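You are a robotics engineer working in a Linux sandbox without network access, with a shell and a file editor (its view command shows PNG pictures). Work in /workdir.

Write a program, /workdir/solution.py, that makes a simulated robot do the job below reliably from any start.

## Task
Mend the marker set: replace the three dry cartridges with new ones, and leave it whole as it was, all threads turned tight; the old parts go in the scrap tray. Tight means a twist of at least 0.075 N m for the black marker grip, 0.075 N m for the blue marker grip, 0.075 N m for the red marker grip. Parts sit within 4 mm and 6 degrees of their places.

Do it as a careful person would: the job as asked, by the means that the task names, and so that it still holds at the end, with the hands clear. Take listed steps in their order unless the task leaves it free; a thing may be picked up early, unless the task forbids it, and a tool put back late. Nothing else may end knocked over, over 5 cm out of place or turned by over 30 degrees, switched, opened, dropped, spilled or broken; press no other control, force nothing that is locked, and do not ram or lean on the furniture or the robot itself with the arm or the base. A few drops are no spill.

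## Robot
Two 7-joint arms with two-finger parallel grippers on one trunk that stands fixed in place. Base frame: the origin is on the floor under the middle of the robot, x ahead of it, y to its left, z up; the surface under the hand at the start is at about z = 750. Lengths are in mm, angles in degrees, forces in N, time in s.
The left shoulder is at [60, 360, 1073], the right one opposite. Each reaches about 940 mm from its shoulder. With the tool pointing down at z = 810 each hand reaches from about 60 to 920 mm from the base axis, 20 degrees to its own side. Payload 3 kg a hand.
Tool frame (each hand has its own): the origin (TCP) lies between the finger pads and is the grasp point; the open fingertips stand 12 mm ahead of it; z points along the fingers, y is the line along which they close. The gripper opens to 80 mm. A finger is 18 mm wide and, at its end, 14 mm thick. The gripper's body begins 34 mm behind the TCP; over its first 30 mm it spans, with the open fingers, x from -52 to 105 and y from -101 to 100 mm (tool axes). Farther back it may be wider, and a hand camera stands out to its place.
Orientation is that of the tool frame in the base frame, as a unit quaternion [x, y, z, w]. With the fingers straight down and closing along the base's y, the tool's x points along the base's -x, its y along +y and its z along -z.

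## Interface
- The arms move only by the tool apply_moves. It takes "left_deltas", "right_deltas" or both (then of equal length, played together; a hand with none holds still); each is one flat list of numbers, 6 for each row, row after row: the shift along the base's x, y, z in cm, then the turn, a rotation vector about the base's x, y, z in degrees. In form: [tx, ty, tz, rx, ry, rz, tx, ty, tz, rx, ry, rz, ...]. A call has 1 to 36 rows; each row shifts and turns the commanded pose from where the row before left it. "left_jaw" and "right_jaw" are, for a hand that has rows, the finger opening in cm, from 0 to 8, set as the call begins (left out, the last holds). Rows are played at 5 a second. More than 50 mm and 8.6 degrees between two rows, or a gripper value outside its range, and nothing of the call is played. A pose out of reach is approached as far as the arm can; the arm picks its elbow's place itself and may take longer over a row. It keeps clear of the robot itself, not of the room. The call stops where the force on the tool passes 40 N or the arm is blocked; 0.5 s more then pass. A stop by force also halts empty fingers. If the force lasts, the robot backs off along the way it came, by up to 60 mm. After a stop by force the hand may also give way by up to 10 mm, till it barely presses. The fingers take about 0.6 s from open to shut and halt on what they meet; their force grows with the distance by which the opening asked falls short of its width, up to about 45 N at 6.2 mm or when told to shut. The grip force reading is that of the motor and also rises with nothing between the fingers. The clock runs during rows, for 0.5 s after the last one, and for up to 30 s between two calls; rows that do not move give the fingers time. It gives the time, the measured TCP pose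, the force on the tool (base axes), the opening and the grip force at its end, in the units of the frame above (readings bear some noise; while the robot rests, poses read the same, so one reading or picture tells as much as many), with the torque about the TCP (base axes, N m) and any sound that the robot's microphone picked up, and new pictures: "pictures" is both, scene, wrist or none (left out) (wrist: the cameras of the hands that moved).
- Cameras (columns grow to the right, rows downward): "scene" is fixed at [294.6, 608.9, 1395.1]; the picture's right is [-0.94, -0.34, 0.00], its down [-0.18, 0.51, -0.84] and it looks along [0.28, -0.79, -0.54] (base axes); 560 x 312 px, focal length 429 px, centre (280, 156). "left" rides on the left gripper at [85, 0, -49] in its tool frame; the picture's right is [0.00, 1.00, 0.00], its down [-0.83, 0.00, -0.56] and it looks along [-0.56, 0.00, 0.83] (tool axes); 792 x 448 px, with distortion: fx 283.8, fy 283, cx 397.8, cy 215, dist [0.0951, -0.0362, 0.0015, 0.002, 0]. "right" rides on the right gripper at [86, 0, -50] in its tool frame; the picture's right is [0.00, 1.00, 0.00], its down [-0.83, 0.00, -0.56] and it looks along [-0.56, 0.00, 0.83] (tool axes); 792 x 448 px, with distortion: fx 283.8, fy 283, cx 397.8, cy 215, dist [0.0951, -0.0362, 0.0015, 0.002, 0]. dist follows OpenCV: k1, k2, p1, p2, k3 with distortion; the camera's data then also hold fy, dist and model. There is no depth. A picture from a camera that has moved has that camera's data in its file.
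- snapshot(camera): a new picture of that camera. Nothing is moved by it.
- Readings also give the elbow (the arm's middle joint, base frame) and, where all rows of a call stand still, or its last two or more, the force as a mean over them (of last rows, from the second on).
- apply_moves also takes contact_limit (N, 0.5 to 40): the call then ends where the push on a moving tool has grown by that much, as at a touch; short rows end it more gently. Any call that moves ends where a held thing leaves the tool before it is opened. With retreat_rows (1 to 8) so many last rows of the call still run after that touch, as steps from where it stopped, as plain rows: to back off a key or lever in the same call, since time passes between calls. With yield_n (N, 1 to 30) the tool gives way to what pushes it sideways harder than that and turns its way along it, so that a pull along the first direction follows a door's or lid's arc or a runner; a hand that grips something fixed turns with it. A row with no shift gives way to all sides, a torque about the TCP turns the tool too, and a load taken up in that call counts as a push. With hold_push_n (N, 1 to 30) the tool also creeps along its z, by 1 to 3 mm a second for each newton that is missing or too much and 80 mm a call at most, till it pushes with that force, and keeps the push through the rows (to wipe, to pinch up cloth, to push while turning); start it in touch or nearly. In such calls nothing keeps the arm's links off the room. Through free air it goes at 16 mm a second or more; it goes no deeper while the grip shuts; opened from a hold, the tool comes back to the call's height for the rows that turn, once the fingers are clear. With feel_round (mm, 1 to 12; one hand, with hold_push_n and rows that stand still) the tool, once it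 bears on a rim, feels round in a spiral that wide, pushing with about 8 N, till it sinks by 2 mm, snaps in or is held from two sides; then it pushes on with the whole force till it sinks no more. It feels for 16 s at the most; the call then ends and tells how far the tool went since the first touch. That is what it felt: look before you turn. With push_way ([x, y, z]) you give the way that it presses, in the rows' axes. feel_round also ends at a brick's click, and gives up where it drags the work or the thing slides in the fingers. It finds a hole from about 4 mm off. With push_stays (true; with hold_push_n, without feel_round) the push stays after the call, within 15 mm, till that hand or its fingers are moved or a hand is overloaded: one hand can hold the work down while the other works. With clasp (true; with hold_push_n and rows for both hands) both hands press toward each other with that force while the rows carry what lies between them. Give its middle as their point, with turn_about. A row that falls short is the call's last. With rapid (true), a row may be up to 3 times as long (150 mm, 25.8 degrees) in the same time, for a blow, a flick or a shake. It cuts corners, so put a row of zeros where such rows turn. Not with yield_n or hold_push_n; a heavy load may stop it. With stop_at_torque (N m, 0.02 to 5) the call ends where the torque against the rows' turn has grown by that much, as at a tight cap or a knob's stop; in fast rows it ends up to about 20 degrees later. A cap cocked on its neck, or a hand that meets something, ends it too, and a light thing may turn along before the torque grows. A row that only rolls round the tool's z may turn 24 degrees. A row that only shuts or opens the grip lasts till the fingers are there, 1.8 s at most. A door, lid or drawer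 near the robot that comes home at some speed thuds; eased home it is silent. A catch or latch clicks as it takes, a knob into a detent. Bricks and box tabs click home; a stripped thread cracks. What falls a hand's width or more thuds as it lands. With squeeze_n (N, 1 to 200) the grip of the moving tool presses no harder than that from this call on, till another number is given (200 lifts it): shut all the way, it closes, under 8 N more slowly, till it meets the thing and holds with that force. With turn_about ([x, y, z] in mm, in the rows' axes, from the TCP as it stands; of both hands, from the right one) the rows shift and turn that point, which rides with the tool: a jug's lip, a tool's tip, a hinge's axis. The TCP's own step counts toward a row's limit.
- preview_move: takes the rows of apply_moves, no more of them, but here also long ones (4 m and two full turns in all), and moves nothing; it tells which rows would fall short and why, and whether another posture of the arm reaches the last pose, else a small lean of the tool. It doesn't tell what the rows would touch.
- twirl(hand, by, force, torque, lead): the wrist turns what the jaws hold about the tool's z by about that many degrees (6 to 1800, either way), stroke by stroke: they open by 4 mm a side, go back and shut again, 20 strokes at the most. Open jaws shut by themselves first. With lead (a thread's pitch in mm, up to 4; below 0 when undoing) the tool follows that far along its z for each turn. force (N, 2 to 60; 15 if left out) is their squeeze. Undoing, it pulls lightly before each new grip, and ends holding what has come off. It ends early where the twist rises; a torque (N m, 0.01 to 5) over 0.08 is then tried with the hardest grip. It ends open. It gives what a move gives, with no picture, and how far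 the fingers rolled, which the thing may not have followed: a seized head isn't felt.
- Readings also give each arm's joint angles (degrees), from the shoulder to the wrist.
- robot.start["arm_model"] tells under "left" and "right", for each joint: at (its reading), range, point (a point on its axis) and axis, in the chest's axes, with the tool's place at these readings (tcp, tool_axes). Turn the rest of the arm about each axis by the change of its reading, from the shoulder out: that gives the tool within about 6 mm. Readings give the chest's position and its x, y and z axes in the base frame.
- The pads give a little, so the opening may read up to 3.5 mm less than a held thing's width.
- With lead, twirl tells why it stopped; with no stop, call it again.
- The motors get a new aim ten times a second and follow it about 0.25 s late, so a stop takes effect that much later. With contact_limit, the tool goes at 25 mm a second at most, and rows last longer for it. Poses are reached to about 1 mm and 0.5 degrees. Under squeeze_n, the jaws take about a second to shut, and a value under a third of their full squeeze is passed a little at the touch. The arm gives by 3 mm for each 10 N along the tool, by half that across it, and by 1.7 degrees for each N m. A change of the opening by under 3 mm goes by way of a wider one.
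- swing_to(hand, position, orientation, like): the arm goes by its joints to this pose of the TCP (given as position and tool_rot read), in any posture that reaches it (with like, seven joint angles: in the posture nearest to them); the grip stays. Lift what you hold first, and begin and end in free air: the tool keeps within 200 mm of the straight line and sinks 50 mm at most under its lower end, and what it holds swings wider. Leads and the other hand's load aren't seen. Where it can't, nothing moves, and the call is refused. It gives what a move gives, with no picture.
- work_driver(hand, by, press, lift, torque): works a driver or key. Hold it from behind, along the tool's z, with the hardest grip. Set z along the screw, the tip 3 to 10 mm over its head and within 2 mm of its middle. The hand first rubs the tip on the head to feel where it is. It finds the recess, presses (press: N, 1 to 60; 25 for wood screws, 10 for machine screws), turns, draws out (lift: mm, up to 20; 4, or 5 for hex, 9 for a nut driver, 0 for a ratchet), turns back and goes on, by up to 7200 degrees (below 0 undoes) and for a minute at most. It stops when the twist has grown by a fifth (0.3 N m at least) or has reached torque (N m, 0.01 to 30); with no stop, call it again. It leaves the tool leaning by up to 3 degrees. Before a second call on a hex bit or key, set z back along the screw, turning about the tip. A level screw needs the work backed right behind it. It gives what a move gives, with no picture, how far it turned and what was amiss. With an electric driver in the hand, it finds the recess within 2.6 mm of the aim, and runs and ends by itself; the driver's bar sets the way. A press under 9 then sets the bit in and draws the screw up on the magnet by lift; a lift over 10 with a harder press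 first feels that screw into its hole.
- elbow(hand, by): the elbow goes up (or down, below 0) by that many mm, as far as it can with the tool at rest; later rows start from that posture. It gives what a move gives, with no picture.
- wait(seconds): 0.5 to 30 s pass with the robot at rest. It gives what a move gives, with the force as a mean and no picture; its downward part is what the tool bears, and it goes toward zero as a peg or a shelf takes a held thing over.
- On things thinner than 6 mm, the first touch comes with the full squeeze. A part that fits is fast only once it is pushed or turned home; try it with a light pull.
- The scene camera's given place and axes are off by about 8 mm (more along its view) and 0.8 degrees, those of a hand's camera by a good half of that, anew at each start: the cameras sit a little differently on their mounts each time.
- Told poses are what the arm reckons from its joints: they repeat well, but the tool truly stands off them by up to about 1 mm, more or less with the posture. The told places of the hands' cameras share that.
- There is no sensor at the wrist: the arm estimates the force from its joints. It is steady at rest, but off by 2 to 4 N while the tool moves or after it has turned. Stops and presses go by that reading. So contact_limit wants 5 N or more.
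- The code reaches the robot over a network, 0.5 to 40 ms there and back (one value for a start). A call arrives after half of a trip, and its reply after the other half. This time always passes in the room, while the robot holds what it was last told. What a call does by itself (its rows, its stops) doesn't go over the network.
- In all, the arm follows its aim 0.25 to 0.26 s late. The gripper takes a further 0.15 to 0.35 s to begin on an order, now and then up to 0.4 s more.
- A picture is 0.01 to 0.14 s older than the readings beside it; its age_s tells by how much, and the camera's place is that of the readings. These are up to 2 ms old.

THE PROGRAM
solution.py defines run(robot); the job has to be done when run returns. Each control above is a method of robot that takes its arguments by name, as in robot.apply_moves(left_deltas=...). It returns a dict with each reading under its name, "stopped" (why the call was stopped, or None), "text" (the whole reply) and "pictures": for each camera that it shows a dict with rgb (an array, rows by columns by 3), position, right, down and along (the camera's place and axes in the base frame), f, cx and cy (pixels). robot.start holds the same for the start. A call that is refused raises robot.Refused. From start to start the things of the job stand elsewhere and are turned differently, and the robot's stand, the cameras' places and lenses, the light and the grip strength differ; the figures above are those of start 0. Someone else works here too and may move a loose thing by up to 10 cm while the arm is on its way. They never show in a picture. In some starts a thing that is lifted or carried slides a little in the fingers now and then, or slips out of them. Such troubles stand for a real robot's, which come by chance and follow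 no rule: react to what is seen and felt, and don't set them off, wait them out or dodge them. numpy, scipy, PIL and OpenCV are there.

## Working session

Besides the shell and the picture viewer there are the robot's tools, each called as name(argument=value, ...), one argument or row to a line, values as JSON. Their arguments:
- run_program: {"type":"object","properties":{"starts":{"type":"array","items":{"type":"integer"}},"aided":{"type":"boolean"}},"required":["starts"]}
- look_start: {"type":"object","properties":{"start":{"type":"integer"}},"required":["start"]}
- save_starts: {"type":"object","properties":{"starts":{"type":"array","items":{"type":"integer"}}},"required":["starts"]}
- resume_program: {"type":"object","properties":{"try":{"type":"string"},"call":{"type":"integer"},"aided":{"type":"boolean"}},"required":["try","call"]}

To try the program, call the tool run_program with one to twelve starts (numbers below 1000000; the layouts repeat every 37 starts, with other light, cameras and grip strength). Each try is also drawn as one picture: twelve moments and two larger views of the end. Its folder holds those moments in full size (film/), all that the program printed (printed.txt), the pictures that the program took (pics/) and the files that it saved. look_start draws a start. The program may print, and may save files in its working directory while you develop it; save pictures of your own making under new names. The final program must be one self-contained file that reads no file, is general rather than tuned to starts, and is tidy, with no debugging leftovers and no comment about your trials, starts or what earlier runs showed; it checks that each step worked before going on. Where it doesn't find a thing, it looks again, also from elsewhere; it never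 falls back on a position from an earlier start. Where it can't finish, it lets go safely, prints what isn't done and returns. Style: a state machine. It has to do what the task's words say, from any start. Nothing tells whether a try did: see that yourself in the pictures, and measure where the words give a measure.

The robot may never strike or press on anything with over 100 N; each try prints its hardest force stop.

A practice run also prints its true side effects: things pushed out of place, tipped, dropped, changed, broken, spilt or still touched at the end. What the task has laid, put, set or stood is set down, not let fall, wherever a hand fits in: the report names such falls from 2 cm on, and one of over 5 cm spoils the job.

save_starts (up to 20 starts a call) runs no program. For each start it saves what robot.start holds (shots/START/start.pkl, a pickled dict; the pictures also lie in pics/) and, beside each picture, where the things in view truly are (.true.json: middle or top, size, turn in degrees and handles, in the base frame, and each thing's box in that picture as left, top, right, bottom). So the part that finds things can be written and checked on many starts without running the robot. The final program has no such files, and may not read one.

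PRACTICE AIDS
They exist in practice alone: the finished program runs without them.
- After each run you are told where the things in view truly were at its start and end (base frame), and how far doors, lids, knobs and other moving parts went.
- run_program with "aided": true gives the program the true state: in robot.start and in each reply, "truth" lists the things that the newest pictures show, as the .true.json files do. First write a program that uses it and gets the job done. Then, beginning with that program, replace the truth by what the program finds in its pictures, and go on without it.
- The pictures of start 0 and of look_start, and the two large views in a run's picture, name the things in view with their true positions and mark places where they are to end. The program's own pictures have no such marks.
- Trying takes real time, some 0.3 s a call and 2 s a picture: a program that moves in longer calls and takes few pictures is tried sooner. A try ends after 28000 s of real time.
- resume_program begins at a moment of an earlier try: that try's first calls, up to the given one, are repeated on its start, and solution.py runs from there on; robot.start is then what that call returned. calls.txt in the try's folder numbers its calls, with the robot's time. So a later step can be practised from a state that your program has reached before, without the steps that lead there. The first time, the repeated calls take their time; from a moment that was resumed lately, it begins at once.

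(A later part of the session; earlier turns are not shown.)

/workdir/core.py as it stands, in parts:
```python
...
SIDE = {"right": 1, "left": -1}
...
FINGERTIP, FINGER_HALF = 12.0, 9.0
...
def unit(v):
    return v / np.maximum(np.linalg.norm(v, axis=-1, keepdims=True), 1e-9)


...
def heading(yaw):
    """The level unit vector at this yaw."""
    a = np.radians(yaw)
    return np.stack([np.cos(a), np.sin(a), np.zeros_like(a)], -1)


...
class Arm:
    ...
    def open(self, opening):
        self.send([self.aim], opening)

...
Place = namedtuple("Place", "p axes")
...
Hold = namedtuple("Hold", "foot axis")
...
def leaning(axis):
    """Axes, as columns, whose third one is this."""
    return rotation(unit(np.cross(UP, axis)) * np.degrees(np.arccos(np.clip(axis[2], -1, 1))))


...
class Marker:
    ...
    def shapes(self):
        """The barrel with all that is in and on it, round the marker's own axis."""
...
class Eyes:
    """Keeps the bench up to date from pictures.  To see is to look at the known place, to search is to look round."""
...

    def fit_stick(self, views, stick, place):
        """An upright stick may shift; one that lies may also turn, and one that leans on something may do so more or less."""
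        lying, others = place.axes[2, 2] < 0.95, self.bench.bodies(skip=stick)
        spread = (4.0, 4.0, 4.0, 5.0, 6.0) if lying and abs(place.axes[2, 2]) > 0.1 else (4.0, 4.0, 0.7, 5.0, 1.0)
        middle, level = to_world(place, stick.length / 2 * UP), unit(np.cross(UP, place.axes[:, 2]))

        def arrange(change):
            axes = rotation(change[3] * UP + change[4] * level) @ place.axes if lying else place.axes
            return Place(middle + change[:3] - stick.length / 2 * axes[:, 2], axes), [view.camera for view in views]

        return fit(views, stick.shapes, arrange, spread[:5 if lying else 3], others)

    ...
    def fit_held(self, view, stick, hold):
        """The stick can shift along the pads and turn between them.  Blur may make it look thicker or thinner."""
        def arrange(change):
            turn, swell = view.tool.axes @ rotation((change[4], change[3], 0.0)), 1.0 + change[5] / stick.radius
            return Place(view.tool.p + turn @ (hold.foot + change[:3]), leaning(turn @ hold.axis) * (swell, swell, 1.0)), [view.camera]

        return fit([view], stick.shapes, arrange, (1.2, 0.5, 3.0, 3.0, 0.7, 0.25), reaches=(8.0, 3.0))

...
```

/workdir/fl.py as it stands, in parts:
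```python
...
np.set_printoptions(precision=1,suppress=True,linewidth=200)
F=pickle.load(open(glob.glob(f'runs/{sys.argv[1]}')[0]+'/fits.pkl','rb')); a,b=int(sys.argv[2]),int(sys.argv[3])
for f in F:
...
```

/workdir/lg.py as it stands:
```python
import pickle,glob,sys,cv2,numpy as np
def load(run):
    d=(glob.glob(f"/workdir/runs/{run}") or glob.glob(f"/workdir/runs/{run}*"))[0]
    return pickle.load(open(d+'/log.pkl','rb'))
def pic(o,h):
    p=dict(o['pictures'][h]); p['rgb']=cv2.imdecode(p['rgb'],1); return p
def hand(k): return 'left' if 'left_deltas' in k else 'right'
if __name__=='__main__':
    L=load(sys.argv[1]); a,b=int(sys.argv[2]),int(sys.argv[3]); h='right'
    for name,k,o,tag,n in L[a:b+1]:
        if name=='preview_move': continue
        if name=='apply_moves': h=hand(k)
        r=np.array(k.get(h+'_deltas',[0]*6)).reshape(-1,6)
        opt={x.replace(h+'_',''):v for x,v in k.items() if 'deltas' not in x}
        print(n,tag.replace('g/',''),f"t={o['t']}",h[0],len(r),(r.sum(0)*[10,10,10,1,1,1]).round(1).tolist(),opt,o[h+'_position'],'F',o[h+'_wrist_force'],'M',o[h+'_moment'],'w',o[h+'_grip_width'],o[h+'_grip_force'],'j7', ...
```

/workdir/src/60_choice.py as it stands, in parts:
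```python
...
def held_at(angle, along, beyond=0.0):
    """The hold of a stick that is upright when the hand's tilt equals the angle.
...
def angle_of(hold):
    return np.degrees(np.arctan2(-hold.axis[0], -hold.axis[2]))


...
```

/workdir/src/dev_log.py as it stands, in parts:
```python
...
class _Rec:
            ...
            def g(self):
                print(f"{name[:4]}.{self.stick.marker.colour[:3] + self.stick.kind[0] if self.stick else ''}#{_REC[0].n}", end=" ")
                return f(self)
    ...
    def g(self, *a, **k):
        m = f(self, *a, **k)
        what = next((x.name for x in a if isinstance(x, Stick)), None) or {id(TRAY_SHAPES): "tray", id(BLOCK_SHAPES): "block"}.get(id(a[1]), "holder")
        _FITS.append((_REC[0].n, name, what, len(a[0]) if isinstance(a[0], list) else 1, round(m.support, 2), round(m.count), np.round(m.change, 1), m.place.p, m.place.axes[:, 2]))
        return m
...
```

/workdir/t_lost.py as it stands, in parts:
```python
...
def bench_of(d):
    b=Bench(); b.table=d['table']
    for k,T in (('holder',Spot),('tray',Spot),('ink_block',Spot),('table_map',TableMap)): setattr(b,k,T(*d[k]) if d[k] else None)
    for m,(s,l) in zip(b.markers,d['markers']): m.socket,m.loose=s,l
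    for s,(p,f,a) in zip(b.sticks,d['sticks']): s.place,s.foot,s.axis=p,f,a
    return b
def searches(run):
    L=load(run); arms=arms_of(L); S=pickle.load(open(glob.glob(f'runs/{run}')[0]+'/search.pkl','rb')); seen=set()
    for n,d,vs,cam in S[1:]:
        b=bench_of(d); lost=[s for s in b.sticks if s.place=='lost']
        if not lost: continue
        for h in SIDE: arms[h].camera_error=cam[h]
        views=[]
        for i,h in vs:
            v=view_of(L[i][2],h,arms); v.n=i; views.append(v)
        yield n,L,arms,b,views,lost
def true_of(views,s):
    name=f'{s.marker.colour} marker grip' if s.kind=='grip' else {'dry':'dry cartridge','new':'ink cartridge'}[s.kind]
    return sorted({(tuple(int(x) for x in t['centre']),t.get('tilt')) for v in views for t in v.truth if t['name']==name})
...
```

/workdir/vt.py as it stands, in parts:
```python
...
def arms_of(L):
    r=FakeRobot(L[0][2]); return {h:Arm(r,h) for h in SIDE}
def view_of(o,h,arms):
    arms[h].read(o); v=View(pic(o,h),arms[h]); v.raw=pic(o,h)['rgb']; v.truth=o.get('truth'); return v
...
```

```bash
cd /workdir && NC=3 Z=0.66 python3 sh.py 018_start43 382,383,384,390,391,392,402,403 018_start48 379,392,393,394,398,399,400,405,406,407 ; python3 lg.py 018_start43 380 404 | cut -c1-230;  python3 lg.py 018_start48 376 413 | cut -c1-230
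```

```text
6
381 black.grip:fetch/take/approach/try_travel/move t=764.2 r 10 [36.9, -270.8, -95.2, -32.0, -9.1, -47.2] {} [765.5, -397.1, 884.0] F [0.7, -0.5, -0.2] M [-0.09, -0.09, 0.07] w 32.9 0.0 j7 -63.5 
382 black.grip:fetch/take/find/look t=765.0 r 1 [0.3, 0.3, 0.2, 0.1, -0.1, 0.1] {'pictures': 'wrist'} [765.4, -396.1, 884.1] F [0.7, -0.6, 0.0] M [0.03, 0.09, -0.03] w 32.9 0.1 j7 -63.5 
383 black.grip:fetch/take/move t=765.9 r 2 [0.8, 0.4, -68.4, -0.8, 0.1, -3.4] {} [767.2, -396.0, 817.0] F [0.1, -0.1, 1.0] M [-0.01, -0.09, -0.02] w 32.9 0.0 j7 -58.9 
384 black.grip:fetch/take/feel t=768.5 r 5 [0.0, 0.0, -50.0, 0.0, 0.0, 0.0] {'contact_limit': 5} [767.0, -395.7, 766.1] F [-0.8, -0.1, -0.2] M [0.14, 0.01, 0.13] w 32.9 0.0 j7 -57.2 
385 black.grip:fetch/take t=770.6 r 2 [0.0, 0.0, 0.0, 0.0, 0.0, 0.0] {'squeeze_n': 22.0, 'jaw': 0.0} [767.0, -395.7, 766.1] F [-0.9, -0.7, -0.7] M [0.2, -0.05, 0.13] w 22.1 18.9 j7 -57.2 
386 black.grip:fetch/move t=771.7 r 3 [0.0, 0.0, 45.0, 0.0, 0.0, 0.0] {} [766.4, -395.9, 810.8] F [0.4, 0.8, -0.5] M [0.12, 0.06, 0.05] w 22.1 19.3 j7 -58.6 
388 black.grip:fit/carry/approach/try_travel/move t=775.9 r 16 [-39.6, 343.2, 93.1, 86.9, -23.9, -9.2] {} [728.3, -51.9, 913.1] F [0.7, -1.2, 19.9] M [-0.14, 0.48, -0.09] w 22.1 19.3 j7 -112.9 
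390 black.grip:fit/carry/approach/try_travel/move t=777.4 r 4 [-1.6, -0.8, -9.3, -0.6, 0.2, 0.1] {} [726.3, -53.6, 904.3] F [1.0, -3.8, 18.9] M [0.35, 0.37, 0.06] w 21.9 20.5 j7 -112.3 
391 black.grip:fit/look t=778.1 r 1 [0.3, 0.6, -0.4, 0.3, 0.4, -0.1] {'pictures': 'wrist'} [726.3, -52.6, 902.9] F [1.0, -1.4, 17.4] M [0.04, 0.41, 0.04] w 21.6 18.4 j7 -112.4 
392 black.grip:recover/rise/move t=780.4 r 3 [0.3, -0.1, 36.1, -0.0, 0.1, -0.0] {} [725.6, -52.3, 930.7] F [0.9, -2.1, 0.4] M [0.22, 0.22, 0.0] w 21.6 18.8 j7 -108.2 
394 black.grip:recover/look_from/try_travel/move t=785.6 r 23 [-38.4, 16.4, 60.0, -51.7, 18.8, -85.0] {} [687.6, -36.0, 990.7] F [2.0, -1.6, -1.9] M [0.21, 0.13, -0.48] w 21.6 18.9 j7 38.0 
396 black.grip:recover/look_from/try_travel/move t=787.0 r 4 [0.7, -0.3, 8.6, -0.1, -0.3, 0.1] {} [688.7, -37.0, 999.1] F [0.7, -1.3, -1.4] M [0.0, -0.15, -0.57] w 21.6 18.2 j7 38.0 
397 black.grip:recover/look_from/look t=787.7 r 1 [-0.3, 0.5, 0.1, -0.0, -0.2, 0.0] {'pictures': 'wrist'} [687.5, -36.1, 999.3] F [0.6, -0.9, -1.1] M [-0.02, -0.13, -0.56] w 21.6 18.2 j7 38.3 
399 black.grip:recover/look_from/try_travel/move t=789.6 r 6 [1.7, -160.1, 0.0, 0.0, 0.3, 0.0] {} [689.7, -196.5, 999.3] F [0.2, -1.3, -2.0] M [0.25, -0.35, -0.68] w 21.6 18.2 j7 24.6 
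400 black.grip:recover/look_from/look t=790.3 r 1 [-0.2, 0.2, 0.0, -0.1, 0.1, 0.0] {'pictures': 'wrist'} [689.8, -196.1, 999.1] F [0.7, -1.7, -1.9] M [0.2, -0.24, -0.61] w 21.6 18.6 j7 24.6 
402 black.grip:recover/look_from/try_travel/move t=793.8 r 14 [59.6, 20.3, -19.9, 0.0, 0.0, 85.0] {} [749.6, -175.4, 979.1] F [0.2, -0.7, -0.9] M [0.1, 0.04, -0.14] w 21.6 17.8 j7 -55.7 
403 black.grip:recover/look_from/look t=794.5 r 1 [-0.2, -0.3, 0.1, 0.0, 0.0, 0.3] {'pictures': 'wrist'} [749.6, -175.4, 979.0] F [1.0, -0.8, -0.7] M [0.08, 0.22, 0.01] w 21.6 19.0 j7 -56.2 
376 red.new:give_up/rise/move t=669.3 r 4 [0.0, 0.0, 55.0, 0.0, 0.0, 0.0] {} [741.5, -191.1, 939.7] F [-1.1, 0.8, 1.0] M [-0.05, -0.05, -0.09] w 32.9 0.2 j7 -6.3 
378 blue.grip:fetch/take/approach/try_travel/move t=674.8 r 20 [-61.6, -13.5, -55.0, -28.8, 8.3, 119.9] {} [680.5, -203.4, 883.5] F [1.8, 0.5, 3.4] M [0.34, 0.07, -0.74] w 32.9 0.0 j7 -71.6 
379 blue.grip:fetch/take/find/look t=675.5 r 1 [-0.6, -0.8, 0.7, 0.0, 0.2, -0.0] {'pictures': 'wrist'} [679.8, -205.0, 884.2] F [2.8, 0.7, 3.7] M [0.29, 0.11, -0.96] w 32.9 0.1 j7 -72.4 
380 blue.grip:recover/rise/move t=676.8 r 4 [-0.1, 0.4, 55.3, -0.3, -0.1, -0.0] {} [679.7, -204.6, 940.1] F [2.5, 1.5, 2.9] M [0.19, 0.1, -0.98] w 32.9 0.0 j7 -77.3 
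382 blue.grip:recover/look_from/try_travel/move t=682.3 r 24 [7.6, 320.2, 60.0, 23.1, -13.7, -148.8] {} [685.9, 117.4, 999.0] F [-0.3, 1.6, -1.6] M [-0.15, -0.09, 0.14] w 32.9 0.0 j7 48.0 
383 blue.grip:recover/look_from/look t=683.0 r 1 [1.0, -1.2, 0.4, -0.0, -0.2, 0.0] {'pictures': 'wrist'} [686.9, 116.7, 999.6] F [-0.7, 1.7, -0.2] M [-0.18, -0.1, -0.01] w 32.9 0.0 j7 47.9 
385 blue.grip:recover/look_from/try_travel/move t=685.0 r 7 [1.2, -160.7, -0.0, 0.1, 0.1, -0.0] {} [688.7, -45.4, 1000.2] F [-0.8, 1.0, -1.1] M [-0.15, -0.14, 0.05] w 32.9 0.1 j7 33.4 
386 blue.grip:recover/look_from/look t=685.7 r 1 [-0.3, 0.8, -0.4, -0.1, 0.1, -0.1] {'pictures': 'wrist'} [688.4, -43.5, 999.1] F [-0.4, 1.2, -1.6] M [-0.23, -0.12, 0.13] w 32.9 0.0 j7 33.6 
388 blue.grip:recover/look_from/try_travel/move t=689.1 r 14 [59.8, 19.8, -19.7, -0.1, 0.1, 84.9] {} [748.1, -24.5, 978.7] F [1.0, 0.0, 2.5] M [0.0, 0.07, -0.31] w 32.9 0.0 j7 -46.1 
389 blue.grip:recover/look_from/look t=689.9 r 1 [0.0, 0.4, 0.6, 0.1, 0.0, 0.1] {'pictures': 'wrist'} [748.3, -23.8, 979.6] F [0.9, 0.9, 2.8] M [-0.08, 0.06, -0.28] w 32.9 0.0 j7 -46.0 
391 blue.grip:fetch/take/approach/try_travel/move t=722.4 r 10 [-78.5, -185.9, -95.0, -27.4, -3.0, 52.9] {} [669.0, -209.5, 884.6] F [3.1, 1.2, 3.5] M [0.16, 0.17, -0.69] w 32.9 0.0 j7 -76.5 
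392 blue.grip:fetch/take/find/look t=723.1 r 1 [0.5, -0.2, -0.0, 0.0, 0.0, -0.0] {'pictures': 'wrist'} [669.6, -210.0, 884.9] F [2.8, 1.0, 3.6] M [0.31, 0.12, -0.76] w 32.9 0.0 j7 -76.6 
393 blue.grip:fetch/take/move t=724.0 r 2 [0.0, -1.6, -69.7, -0.6, -0.4, 0.6] {} [670.0, -211.3, 815.8] F [2.6, 0.3, 5.0] M [0.35, 0.18, -0.75] w 32.9 0.1 j7 -72.7 
394 blue.grip:fetch/take/feel t=726.6 r 5 [0.0, 0.0, -50.0, 0.0, 0.0, 0.0] {'contact_limit': 5} [670.2, -211.2, 773.9] F [0.2, 0.3, 0.8] M [0.03, 0.1, 0.04] w 32.9 0.1 j7 -70.1 STOP
395 blue.grip:fetch/take/feel t=727.3 r 1 [0.0, 0.0, 3.0, 0.0, 0.0, 0.0] {} [669.7, -211.1, 776.9] F [-0.2, 0.3, 0.1] M [0.06, -0.01, 0.02] w 32.9 0.1 j7 -70.3 
396 blue.grip:fetch/take/feel t=728.8 r 6 [0.0, 0.0, -11.8, 0.0, 0.0, 0.0] {'contact_limit': 5} [669.8, -211.2, 773.4] F [0.1, 0.0, -0.5] M [-0.04, 0.06, -0.04] w 32.9 0.1 j7 -69.9 STOP
397 blue.grip:fetch/take/move t=729.9 r 3 [0.0, 1.7, 111.1, 0.6, 0.4, -0.5] {} [669.9, -209.7, 884.1] F [-0.2, 0.5, -1.8] M [-0.1, -0.1, -0.07] w 32.9 0.0 j7 -77.1 
399 blue.grip:fetch/take/approach/try_travel/move t=731.7 r 4 [-0.0, -1.7, 0.0, -0.6, -0.4, 0.5] {} [669.8, -211.5, 884.0] F [-0.9, -0.2, -1.3] M [-0.25, -0.08, -0.04] w 32.9 0.0 j7 -76.7 
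400 blue.grip:fetch/take/find/look t=732.4 r 1 [-0.1, 0.0, 0.4, -0.1, -0.2, -0.2] {'pictures': 'wrist'} [669.9, -211.4, 884.1] F [-0.6, -0.5, -1.6] M [-0.1, -0.1, -0.09] w 32.9 0.0 j7 -75.7 
401 blue.grip:fetch/take/move t=733.4 r 2 [-0.3, 0.4, -69.3, -0.5, -0.3, 0.2] {} [670.0, -211.3, 815.8] F [0.0, -0.2, -0.5] M [-0.06, -0.02, 0.07] w 32.9 0.0 j7 -70.8 
402 blue.grip:fetch/take/feel t=736.0 r 5 [0.0, 0.0, -50.0, 0.0, 0.0, 0.0] {'contact_limit': 5} [669.8, -210.3, 772.7] F [0.4, -0.2, -0.2] M [0.02, 0.02, -0.13] w 33.1 0.5 j7 -68.8 STOP
403 blue.grip:fetch/take/feel t=736.7 r 1 [0.0, 0.0, 3.0, 0.0, 0.0, 0.0] {} [669.6, -210.3, 775.5] F [0.2, 0.2, -0.3] M [-0.03, 0.09, -0.16] w 32.9 0.1 j7 -69.0 
404 blue.grip:fetch/take/feel t=738.2 r 6 [0.0, 0.0, -10.8, 0.0, 0.0, 0.0] {'contact_limit': 5} [669.8, -209.9, 772.6] F [-1.2, -0.7, 0.5] M [0.03, -0.24, 0.15] w 32.9 0.0 j7 -68.7 STOP
405 blue.grip:fetch/take/move t=739.3 r 3 [0.2, -0.5, 112.0, 0.5, 0.3, -0.1] {} [669.5, -211.4, 884.3] F [-0.5, 0.0, -0.5] M [-0.07, -0.23, 0.08] w 32.9 0.1 j7 -76.0 
407 blue.grip:fetch/take/approach/try_travel/move t=741.2 r 4 [-0.2, 0.5, 0.0, -0.5, -0.3, 0.1] {} [669.6, -211.0, 884.0] F [-0.5, 0.4, -0.5] M [-0.06, -0.15, 0.06] w 32.9 0.0 j7 -75.2 
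408 blue.grip:fetch/take/find/look t=741.9 r 1 [-0.0, -0.0, 0.4, -0.1, 0.0, 0.1] {'pictures': 'wrist'} [669.6, -211.0, 884.1] F [-0.4, 0.5, -0.6] M [-0.09, -0.13, 0.03] w 32.9 0.1 j7 -75.2 
409 blue.grip:fetch/take/move t=742.9 r 2 [0.1, -0.1, -69.4, -0.6, -0.4, -0.0] {} [669.7, -210.6, 815.8] F [-0.3, 0.1, -0.8] M [-0.02, -0.17, 0.05] w 32.9 0.0 j7 -69.7 
410 blue.grip:fetch/take/feel t=745.5 r 5 [0.0, 0.0, -50.0, 0.0, 0.0, 0.0] {'contact_limit': 5} [670.4, -210.5, 772.7] F [-0.3, 1.0, 2.3] M [0.0, 0.01, 0.14] w 32.9 0.3 j7 -67.7 STOP
411 blue.grip:fetch/take/feel t=746.2 r 1 [0.0, 0.0, 3.0, 0.0, 0.0, 0.0] {} [670.0, -210.9, 775.6] F [-0.4, 0.1, 1.4] M [0.09, 0.04, 0.05] w 32.9 0.1 j7 -67.9 
412 blue.grip:fetch/take/feel t=747.7 r 6 [0.0, 0.0, -11.0, 0.0, 0.0, 0.0] {'contact_limit': 5} [670.4, -210.2, 772.2] F [0.0, 0.1, -0.2] M [-0.05, 0.03, -0.06] w 32.9 0.2 j7 -67.6 STOP
413 blue.grip:fetch/take/move t=748.8 r 3 [-0.1, 0.1, 112.4, 0.5, 0.3, 0.1] {} [669.9, -211.2, 884.1] F [0.4, -0.3, 0.0] M [-0.05, 0.08, -0.1] w 32.9 0.0 j7 -75.0 
```

View /workdir/v/a.png

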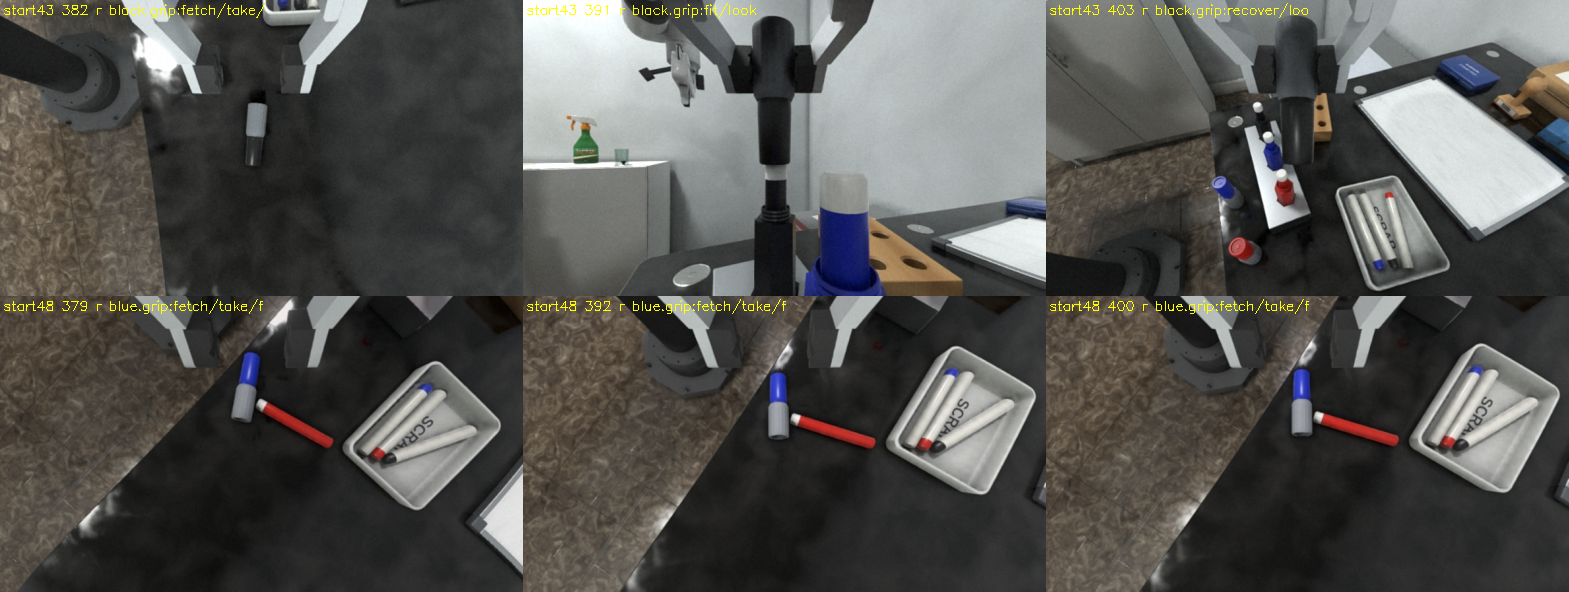

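```bash
cd /workdir && cat > t_flip.py <<'E'
from t_lost import *
for run in sys.argv[1:]:
  L=load(run); F=pickle.load(open(glob.glob(f'runs/{run}')[0]+'/fits.pkl','rb')); arms=arms_of(L)
  S=pickle.load(open(glob.glob(f'runs/{run}')[0]+'/search.pkl','rb')); b=bench_of(S[0][1]); e=Eyes(b); b.holder=None
  for h in SIDE: arms[h].camera_error=S[0][3][h]
  for f in F:
    if f[1]=='fit_stick' and f[3]==1 and abs(f[8][2])<0.5 and 'find' in L[f[0]][3] and 'dry' not in f[2]:
        n=f[0]; h=hand(L[n][1]); v=view_of(L[n][2],h,arms); s=next(x for x in b.sticks if x.name==f[2]); s.place='table'
        out=[]
        for foot,axis in ((f[7],f[8]),(f[7]+f[8]*(s.shapes[0].high),-f[8])):
            m=e.fit_stick([v],s,Place(foot,leaning(axis))); out.append(f'{m.support:.2f}/{m.count:.0f}')
        s.place='lost'
        cap=[t['centre'] for t in v.truth if t['name']==f'{s.marker.colour} marker cap']; g=[t['centre'] for t in v.truth if t['name']==f'{s.marker.colour} marker grip']
        print(run[-7:],n,f[2],out,np.round(f[8],1), unit(np.subtract(cap[0],g[0])).round(1) if cap and g and s.kind=='grip' else '')
E
OMP_NUM_THREADS=1 python3 t_flip.py $(cd runs; ls -d 018_* 017_*) 2>&1 | tail -60
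```

```text
start40 524 red grip ['0.19/160', '0.28/128'] [-0.7 -0.7  0. ] [-0.4 -0.9 -0. ]
start40 524 red grip ['0.26/126', '0.29/122'] [ 0.1 -1.  -0. ] [-0.4 -0.9 -0. ]
start40 524 red grip ['0.14/163', '0.10/136'] [-1. -0.  0.] [-0.4 -0.9 -0. ]
start40 524 red grip ['0.40/145', '0.47/118'] [-0. -1. -0.] [-0.4 -0.9 -0. ]
start40 524 red grip ['0.17/122', '0.19/96'] [ 0.2 -1.  -0. ] [-0.4 -0.9 -0. ]
start40 524 red grip ['0.15/161', '0.25/131'] [-0.8 -0.6  0. ] [-0.4 -0.9 -0. ]
start40 524 red grip ['0.16/161', '0.12/131'] [-0.9 -0.3  0. ] [-0.4 -0.9 -0. ]
start40 524 red grip ['0.25/130', '0.33/130'] [-0.1  1.  -0. ] [-0.4 -0.9 -0. ]
start40 524 red grip ['0.32/132', '0.43/100'] [ 0.3 -1.  -0. ] [-0.4 -0.9 -0. ]
start40 524 red grip ['0.31/150', '0.30/115'] [-0.2 -1.  -0. ] [-0.4 -0.9 -0. ]
start40 524 red grip ['0.26/140', '0.35/126'] [ 0.1  1.  -0. ] [-0.4 -0.9 -0. ]
start40 524 red grip ['0.18/131', '0.20/132'] [0.3 0.9 0. ] [-0.4 -0.9 -0. ]
start40 524 red grip ['0.32/138', '0.29/127'] [0.4 0.9 0. ] [-0.4 -0.9 -0. ]
start40 524 red grip ['0.28/142', '0.39/107'] [ 0.1 -1.  -0. ] [-0.4 -0.9 -0. ]
start40 524 red grip ['0.20/132', '0.18/122'] [-0.1  1.  -0. ] [-0.4 -0.9 -0. ]
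start40 524 red grip ['0.40/125', '0.30/125'] [0.2 1.  0. ] [-0.4 -0.9 -0. ]
start40 524 red grip ['0.12/136', '0.16/114'] [ 0.4 -0.9  0. ] [-0.4 -0.9 -0. ]
start40 524 red grip ['0.22/132', '0.30/106'] [-0.6 -0.8  0. ] [-0.4 -0.9 -0. ]
start40 524 red grip ['0.28/130', '0.43/98'] [-0.2 -1.  -0. ] [-0.4 -0.9 -0. ]
start40 524 red grip ['0.38/136', '0.36/127'] [-0.1  1.  -0. ] [-0.4 -0.9 -0. ]
start40 524 red grip ['0.28/144', '0.44/108'] [-0.2 -1.  -0. ] [-0.4 -0.9 -0. ]
start40 524 red grip ['0.23/132', '0.27/99'] [ 0.6 -0.8  0. ] [-0.4 -0.9 -0. ]
start40 524 red grip ['0.33/114', '0.22/153'] [ 0.2  1.  -0. ] [-0.4 -0.9 -0. ]
start40 524 red grip ['0.24/129', '0.20/120'] [-0.  1. -0.] [-0.4 -0.9 -0. ]
start40 524 red grip ['0.11/169', '0.10/151'] [ 0.8 -0.6 -0. ] [-0.4 -0.9 -0. ]
start40 524 red grip ['0.13/126', '0.22/94'] [-0.5 -0.9 -0. ] [-0.4 -0.9 -0. ]
start40 524 red grip ['0.31/126', '0.20/125'] [0.4 0.9 0. ] [-0.4 -0.9 -0. ]
start40 524 red grip ['0.24/133', '0.28/129'] [ 0.9  0.5 -0. ] [-0.4 -0.9 -0. ]
start40 524 red grip ['0.21/126', '0.14/146'] [ 0.6  0.8 -0. ] [-0.4 -0.9 -0. ]
start42 551 new red cartridge ['0.78/90', '0.82/88'] [-0.8  0.3  0.5] 
start43 304 black grip ['0.43/98', '0.42/102'] [-0.4  0.9  0. ] [-0.2 -1.  -0. ]
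start43 319 black grip ['0.41/97', '0.41/101'] [-0.4  0.9 -0. ] [-0.2 -1.  -0. ]
start43 350 black grip ['0.79/84', '0.75/93'] [ 0.2  1.  -0. ] [-0.2 -1.  -0. ]
start43 382 black grip ['0.86/84', '0.75/92'] [ 0.2  1.  -0. ] [-0.2 -1.  -0. ]
start43 410 black grip ['0.86/90', '0.85/98'] [-1.  -0.   0.2] [ 1.  0. -0.]
start44 318 blue grip ['0.88/144', '0.55/114'] [ 0.5  0.9 -0. ] [ 0.5  0.9 -0. ]
start45 296 blue grip ['0.71/102', '0.51/126'] [ 0.4  0.9 -0. ] [ 0.4  0.9 -0. ]
start45 325 blue grip ['0.96/154', '0.62/118'] [-0.8  0.6 -0. ] [-0.8  0.6 -0. ]
start47 332 red grip ['0.88/112', '0.60/114'] [ 0.5 -0.9 -0.1] [ 0.5 -0.9 -0. ]
start47 364 red grip ['0.83/118', '0.59/104'] [ 0.8 -0.5 -0. ] [ 0.8 -0.5 -0. ]
start47 377 red grip ['0.93/118', '0.63/96'] [-1. -0. -0.] [-1.  -0.  -0.1]
start47 381 red grip ['0.96/118', '0.63/98'] [-1. -0. -0.] [-1.  -0.  -0.1]
start47 396 red grip ['0.91/118', '0.63/96'] [-1. -0. -0.] [-1.  -0.  -0.1]
start47 399 red grip ['0.92/138', '0.61/110'] [-1. -0. -0.] [-1.  -0.  -0.1]
start48 295 new red cartridge ['0.97/121', '0.72/112'] [-1.  -0.2  0. ] 
start48 308 new red cartridge ['0.84/121', '0.69/114'] [-1.  -0.2  0. ] 
start48 311 new red cartridge ['0.85/121', '0.70/112'] [-1.  -0.2  0. ] 
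start48 324 new red cartridge ['0.92/121', '0.68/114'] [-1.  -0.2  0. ] 
start48 327 new red cartridge ['0.92/121', '0.70/112'] [-1.  -0.2  0. ] 
start48 340 new red cartridge ['0.85/121', '0.67/112'] [-1.  -0.2  0. ] 
start48 343 new red cartridge ['0.85/121', '0.68/112'] [-1.  -0.2  0. ] 
start48 358 new red cartridge ['0.93/120', '0.67/110'] [-1.  -0.2  0. ] 
start48 361 new red cartridge ['0.93/118', '0.80/110'] [-1.  -0.2  0. ] 
start48 374 new red cartridge ['0.86/121', '0.68/114'] [-1.  -0.2  0. ] 
start48 379 blue grip ['0.27/110', '0.12/115'] [-0.7  0.7 -0. ] [-0.6  0.8 -0. ]
start48 392 blue grip ['0.79/101', '0.49/120'] [-0.5  0.8 -0. ] [-0.6  0.8 -0. ]
start48 400 blue grip ['0.79/102', '0.50/117'] [-0.5  0.8 -0. ] [-0.6  0.8 -0. ]
start48 408 blue grip ['0.79/102', '0.51/116'] [-0.5  0.8 -0. ] [-0.6  0.8 -0. ]
start48 427 blue grip ['0.85/129', '0.74/92'] [-0.5  0.8 -0. ] [-0.6  0.8 -0. ]
start48 448 blue grip ['0.93/141', '0.61/116'] [-1.   0.2 -0. ] [-1.   0.2 -0.1]
```

```bash
cd /workdir && cat > t_flip2.py <<'E'
from t_lost import *
for run in sys.argv[1:]:
  L=load(run); F=pickle.load(open(glob.glob(f'runs/{run}')[0]+'/fits.pkl','rb')); arms=arms_of(L)
  S=pickle.load(open(glob.glob(f'runs/{run}')[0]+'/search.pkl','rb')); b=bench_of(S[0][1]); e=Eyes(b); b.holder=None
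  for h in SIDE: arms[h].camera_error=S[0][3][h]
  for f in F:
    if f[1]=='held' and 'grip' in f[2]:
        n=f[0]; h=hand(L[n][1]); v=view_of(L[n][2],h,arms); s=next(x for x in b.sticks if x.name==f[2]); hold=Hold(f[7],f[8])
        if abs(angle_of(hold))<20: continue
        hold=held_at(angle_of(hold),26.,np.abs(heading(angle_of(hold))[:2]) @ (FINGER_HALF, FINGERTIP) + 1.0 - s.radius)
        out=[]
        for hh in (hold,Hold(hold.foot+s.shapes[0].high*hold.axis,-hold.axis)):
            m=e.fit_held(v,s,hh); out.append(f'{m.support:.2f}/{m.count:.0f} {m.change.round(1)}')
        print(run[-7:],n,f[2],round(angle_of(hold)),out)
E
OMP_NUM_THREADS=1 python3 t_flip2.py $(cd runs; ls -d 018_* 017_*) 2>&1 | tail -30
```

```text
start43 391 black grip 56 ['0.05/113 [-0.5  0.1 -1.9 -0.6  0.1 -0. ]', '0.13/123 [-0.5  0.1 -1.9 -1.1  0.2 -0.1]']
start44 325 blue grip -68 ['0.72/167 [-0.1 -0.6 -0.7  0.9 -0.2 -0. ]', '0.32/96 [-0.1 -0.5 -0.5 -0.  -0.  -0. ]']
start45 332 blue grip -68 ['0.70/182 [-0.   0.6 -0.6 -2.   0.2 -0. ]', '0.06/113 [ 0.  -0.   0.2 -0.  -0.  -0. ]']
start47 411 red grip -68 ['0.73/178 [-0.4 -0.9  1.5  0.6 -0.2 -0.2]', '0.58/97 [-0.3 -0.4 -1.6  0.1 -0.3 -0.1]']
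start48 455 blue grip -68 ['0.69/177 [ 0.1 -0.4 -1.  -0.1 -0.7  0.1]', '0.56/99 [-0.3  0.2 -3.3  0.1  0.3 -0. ]']
```

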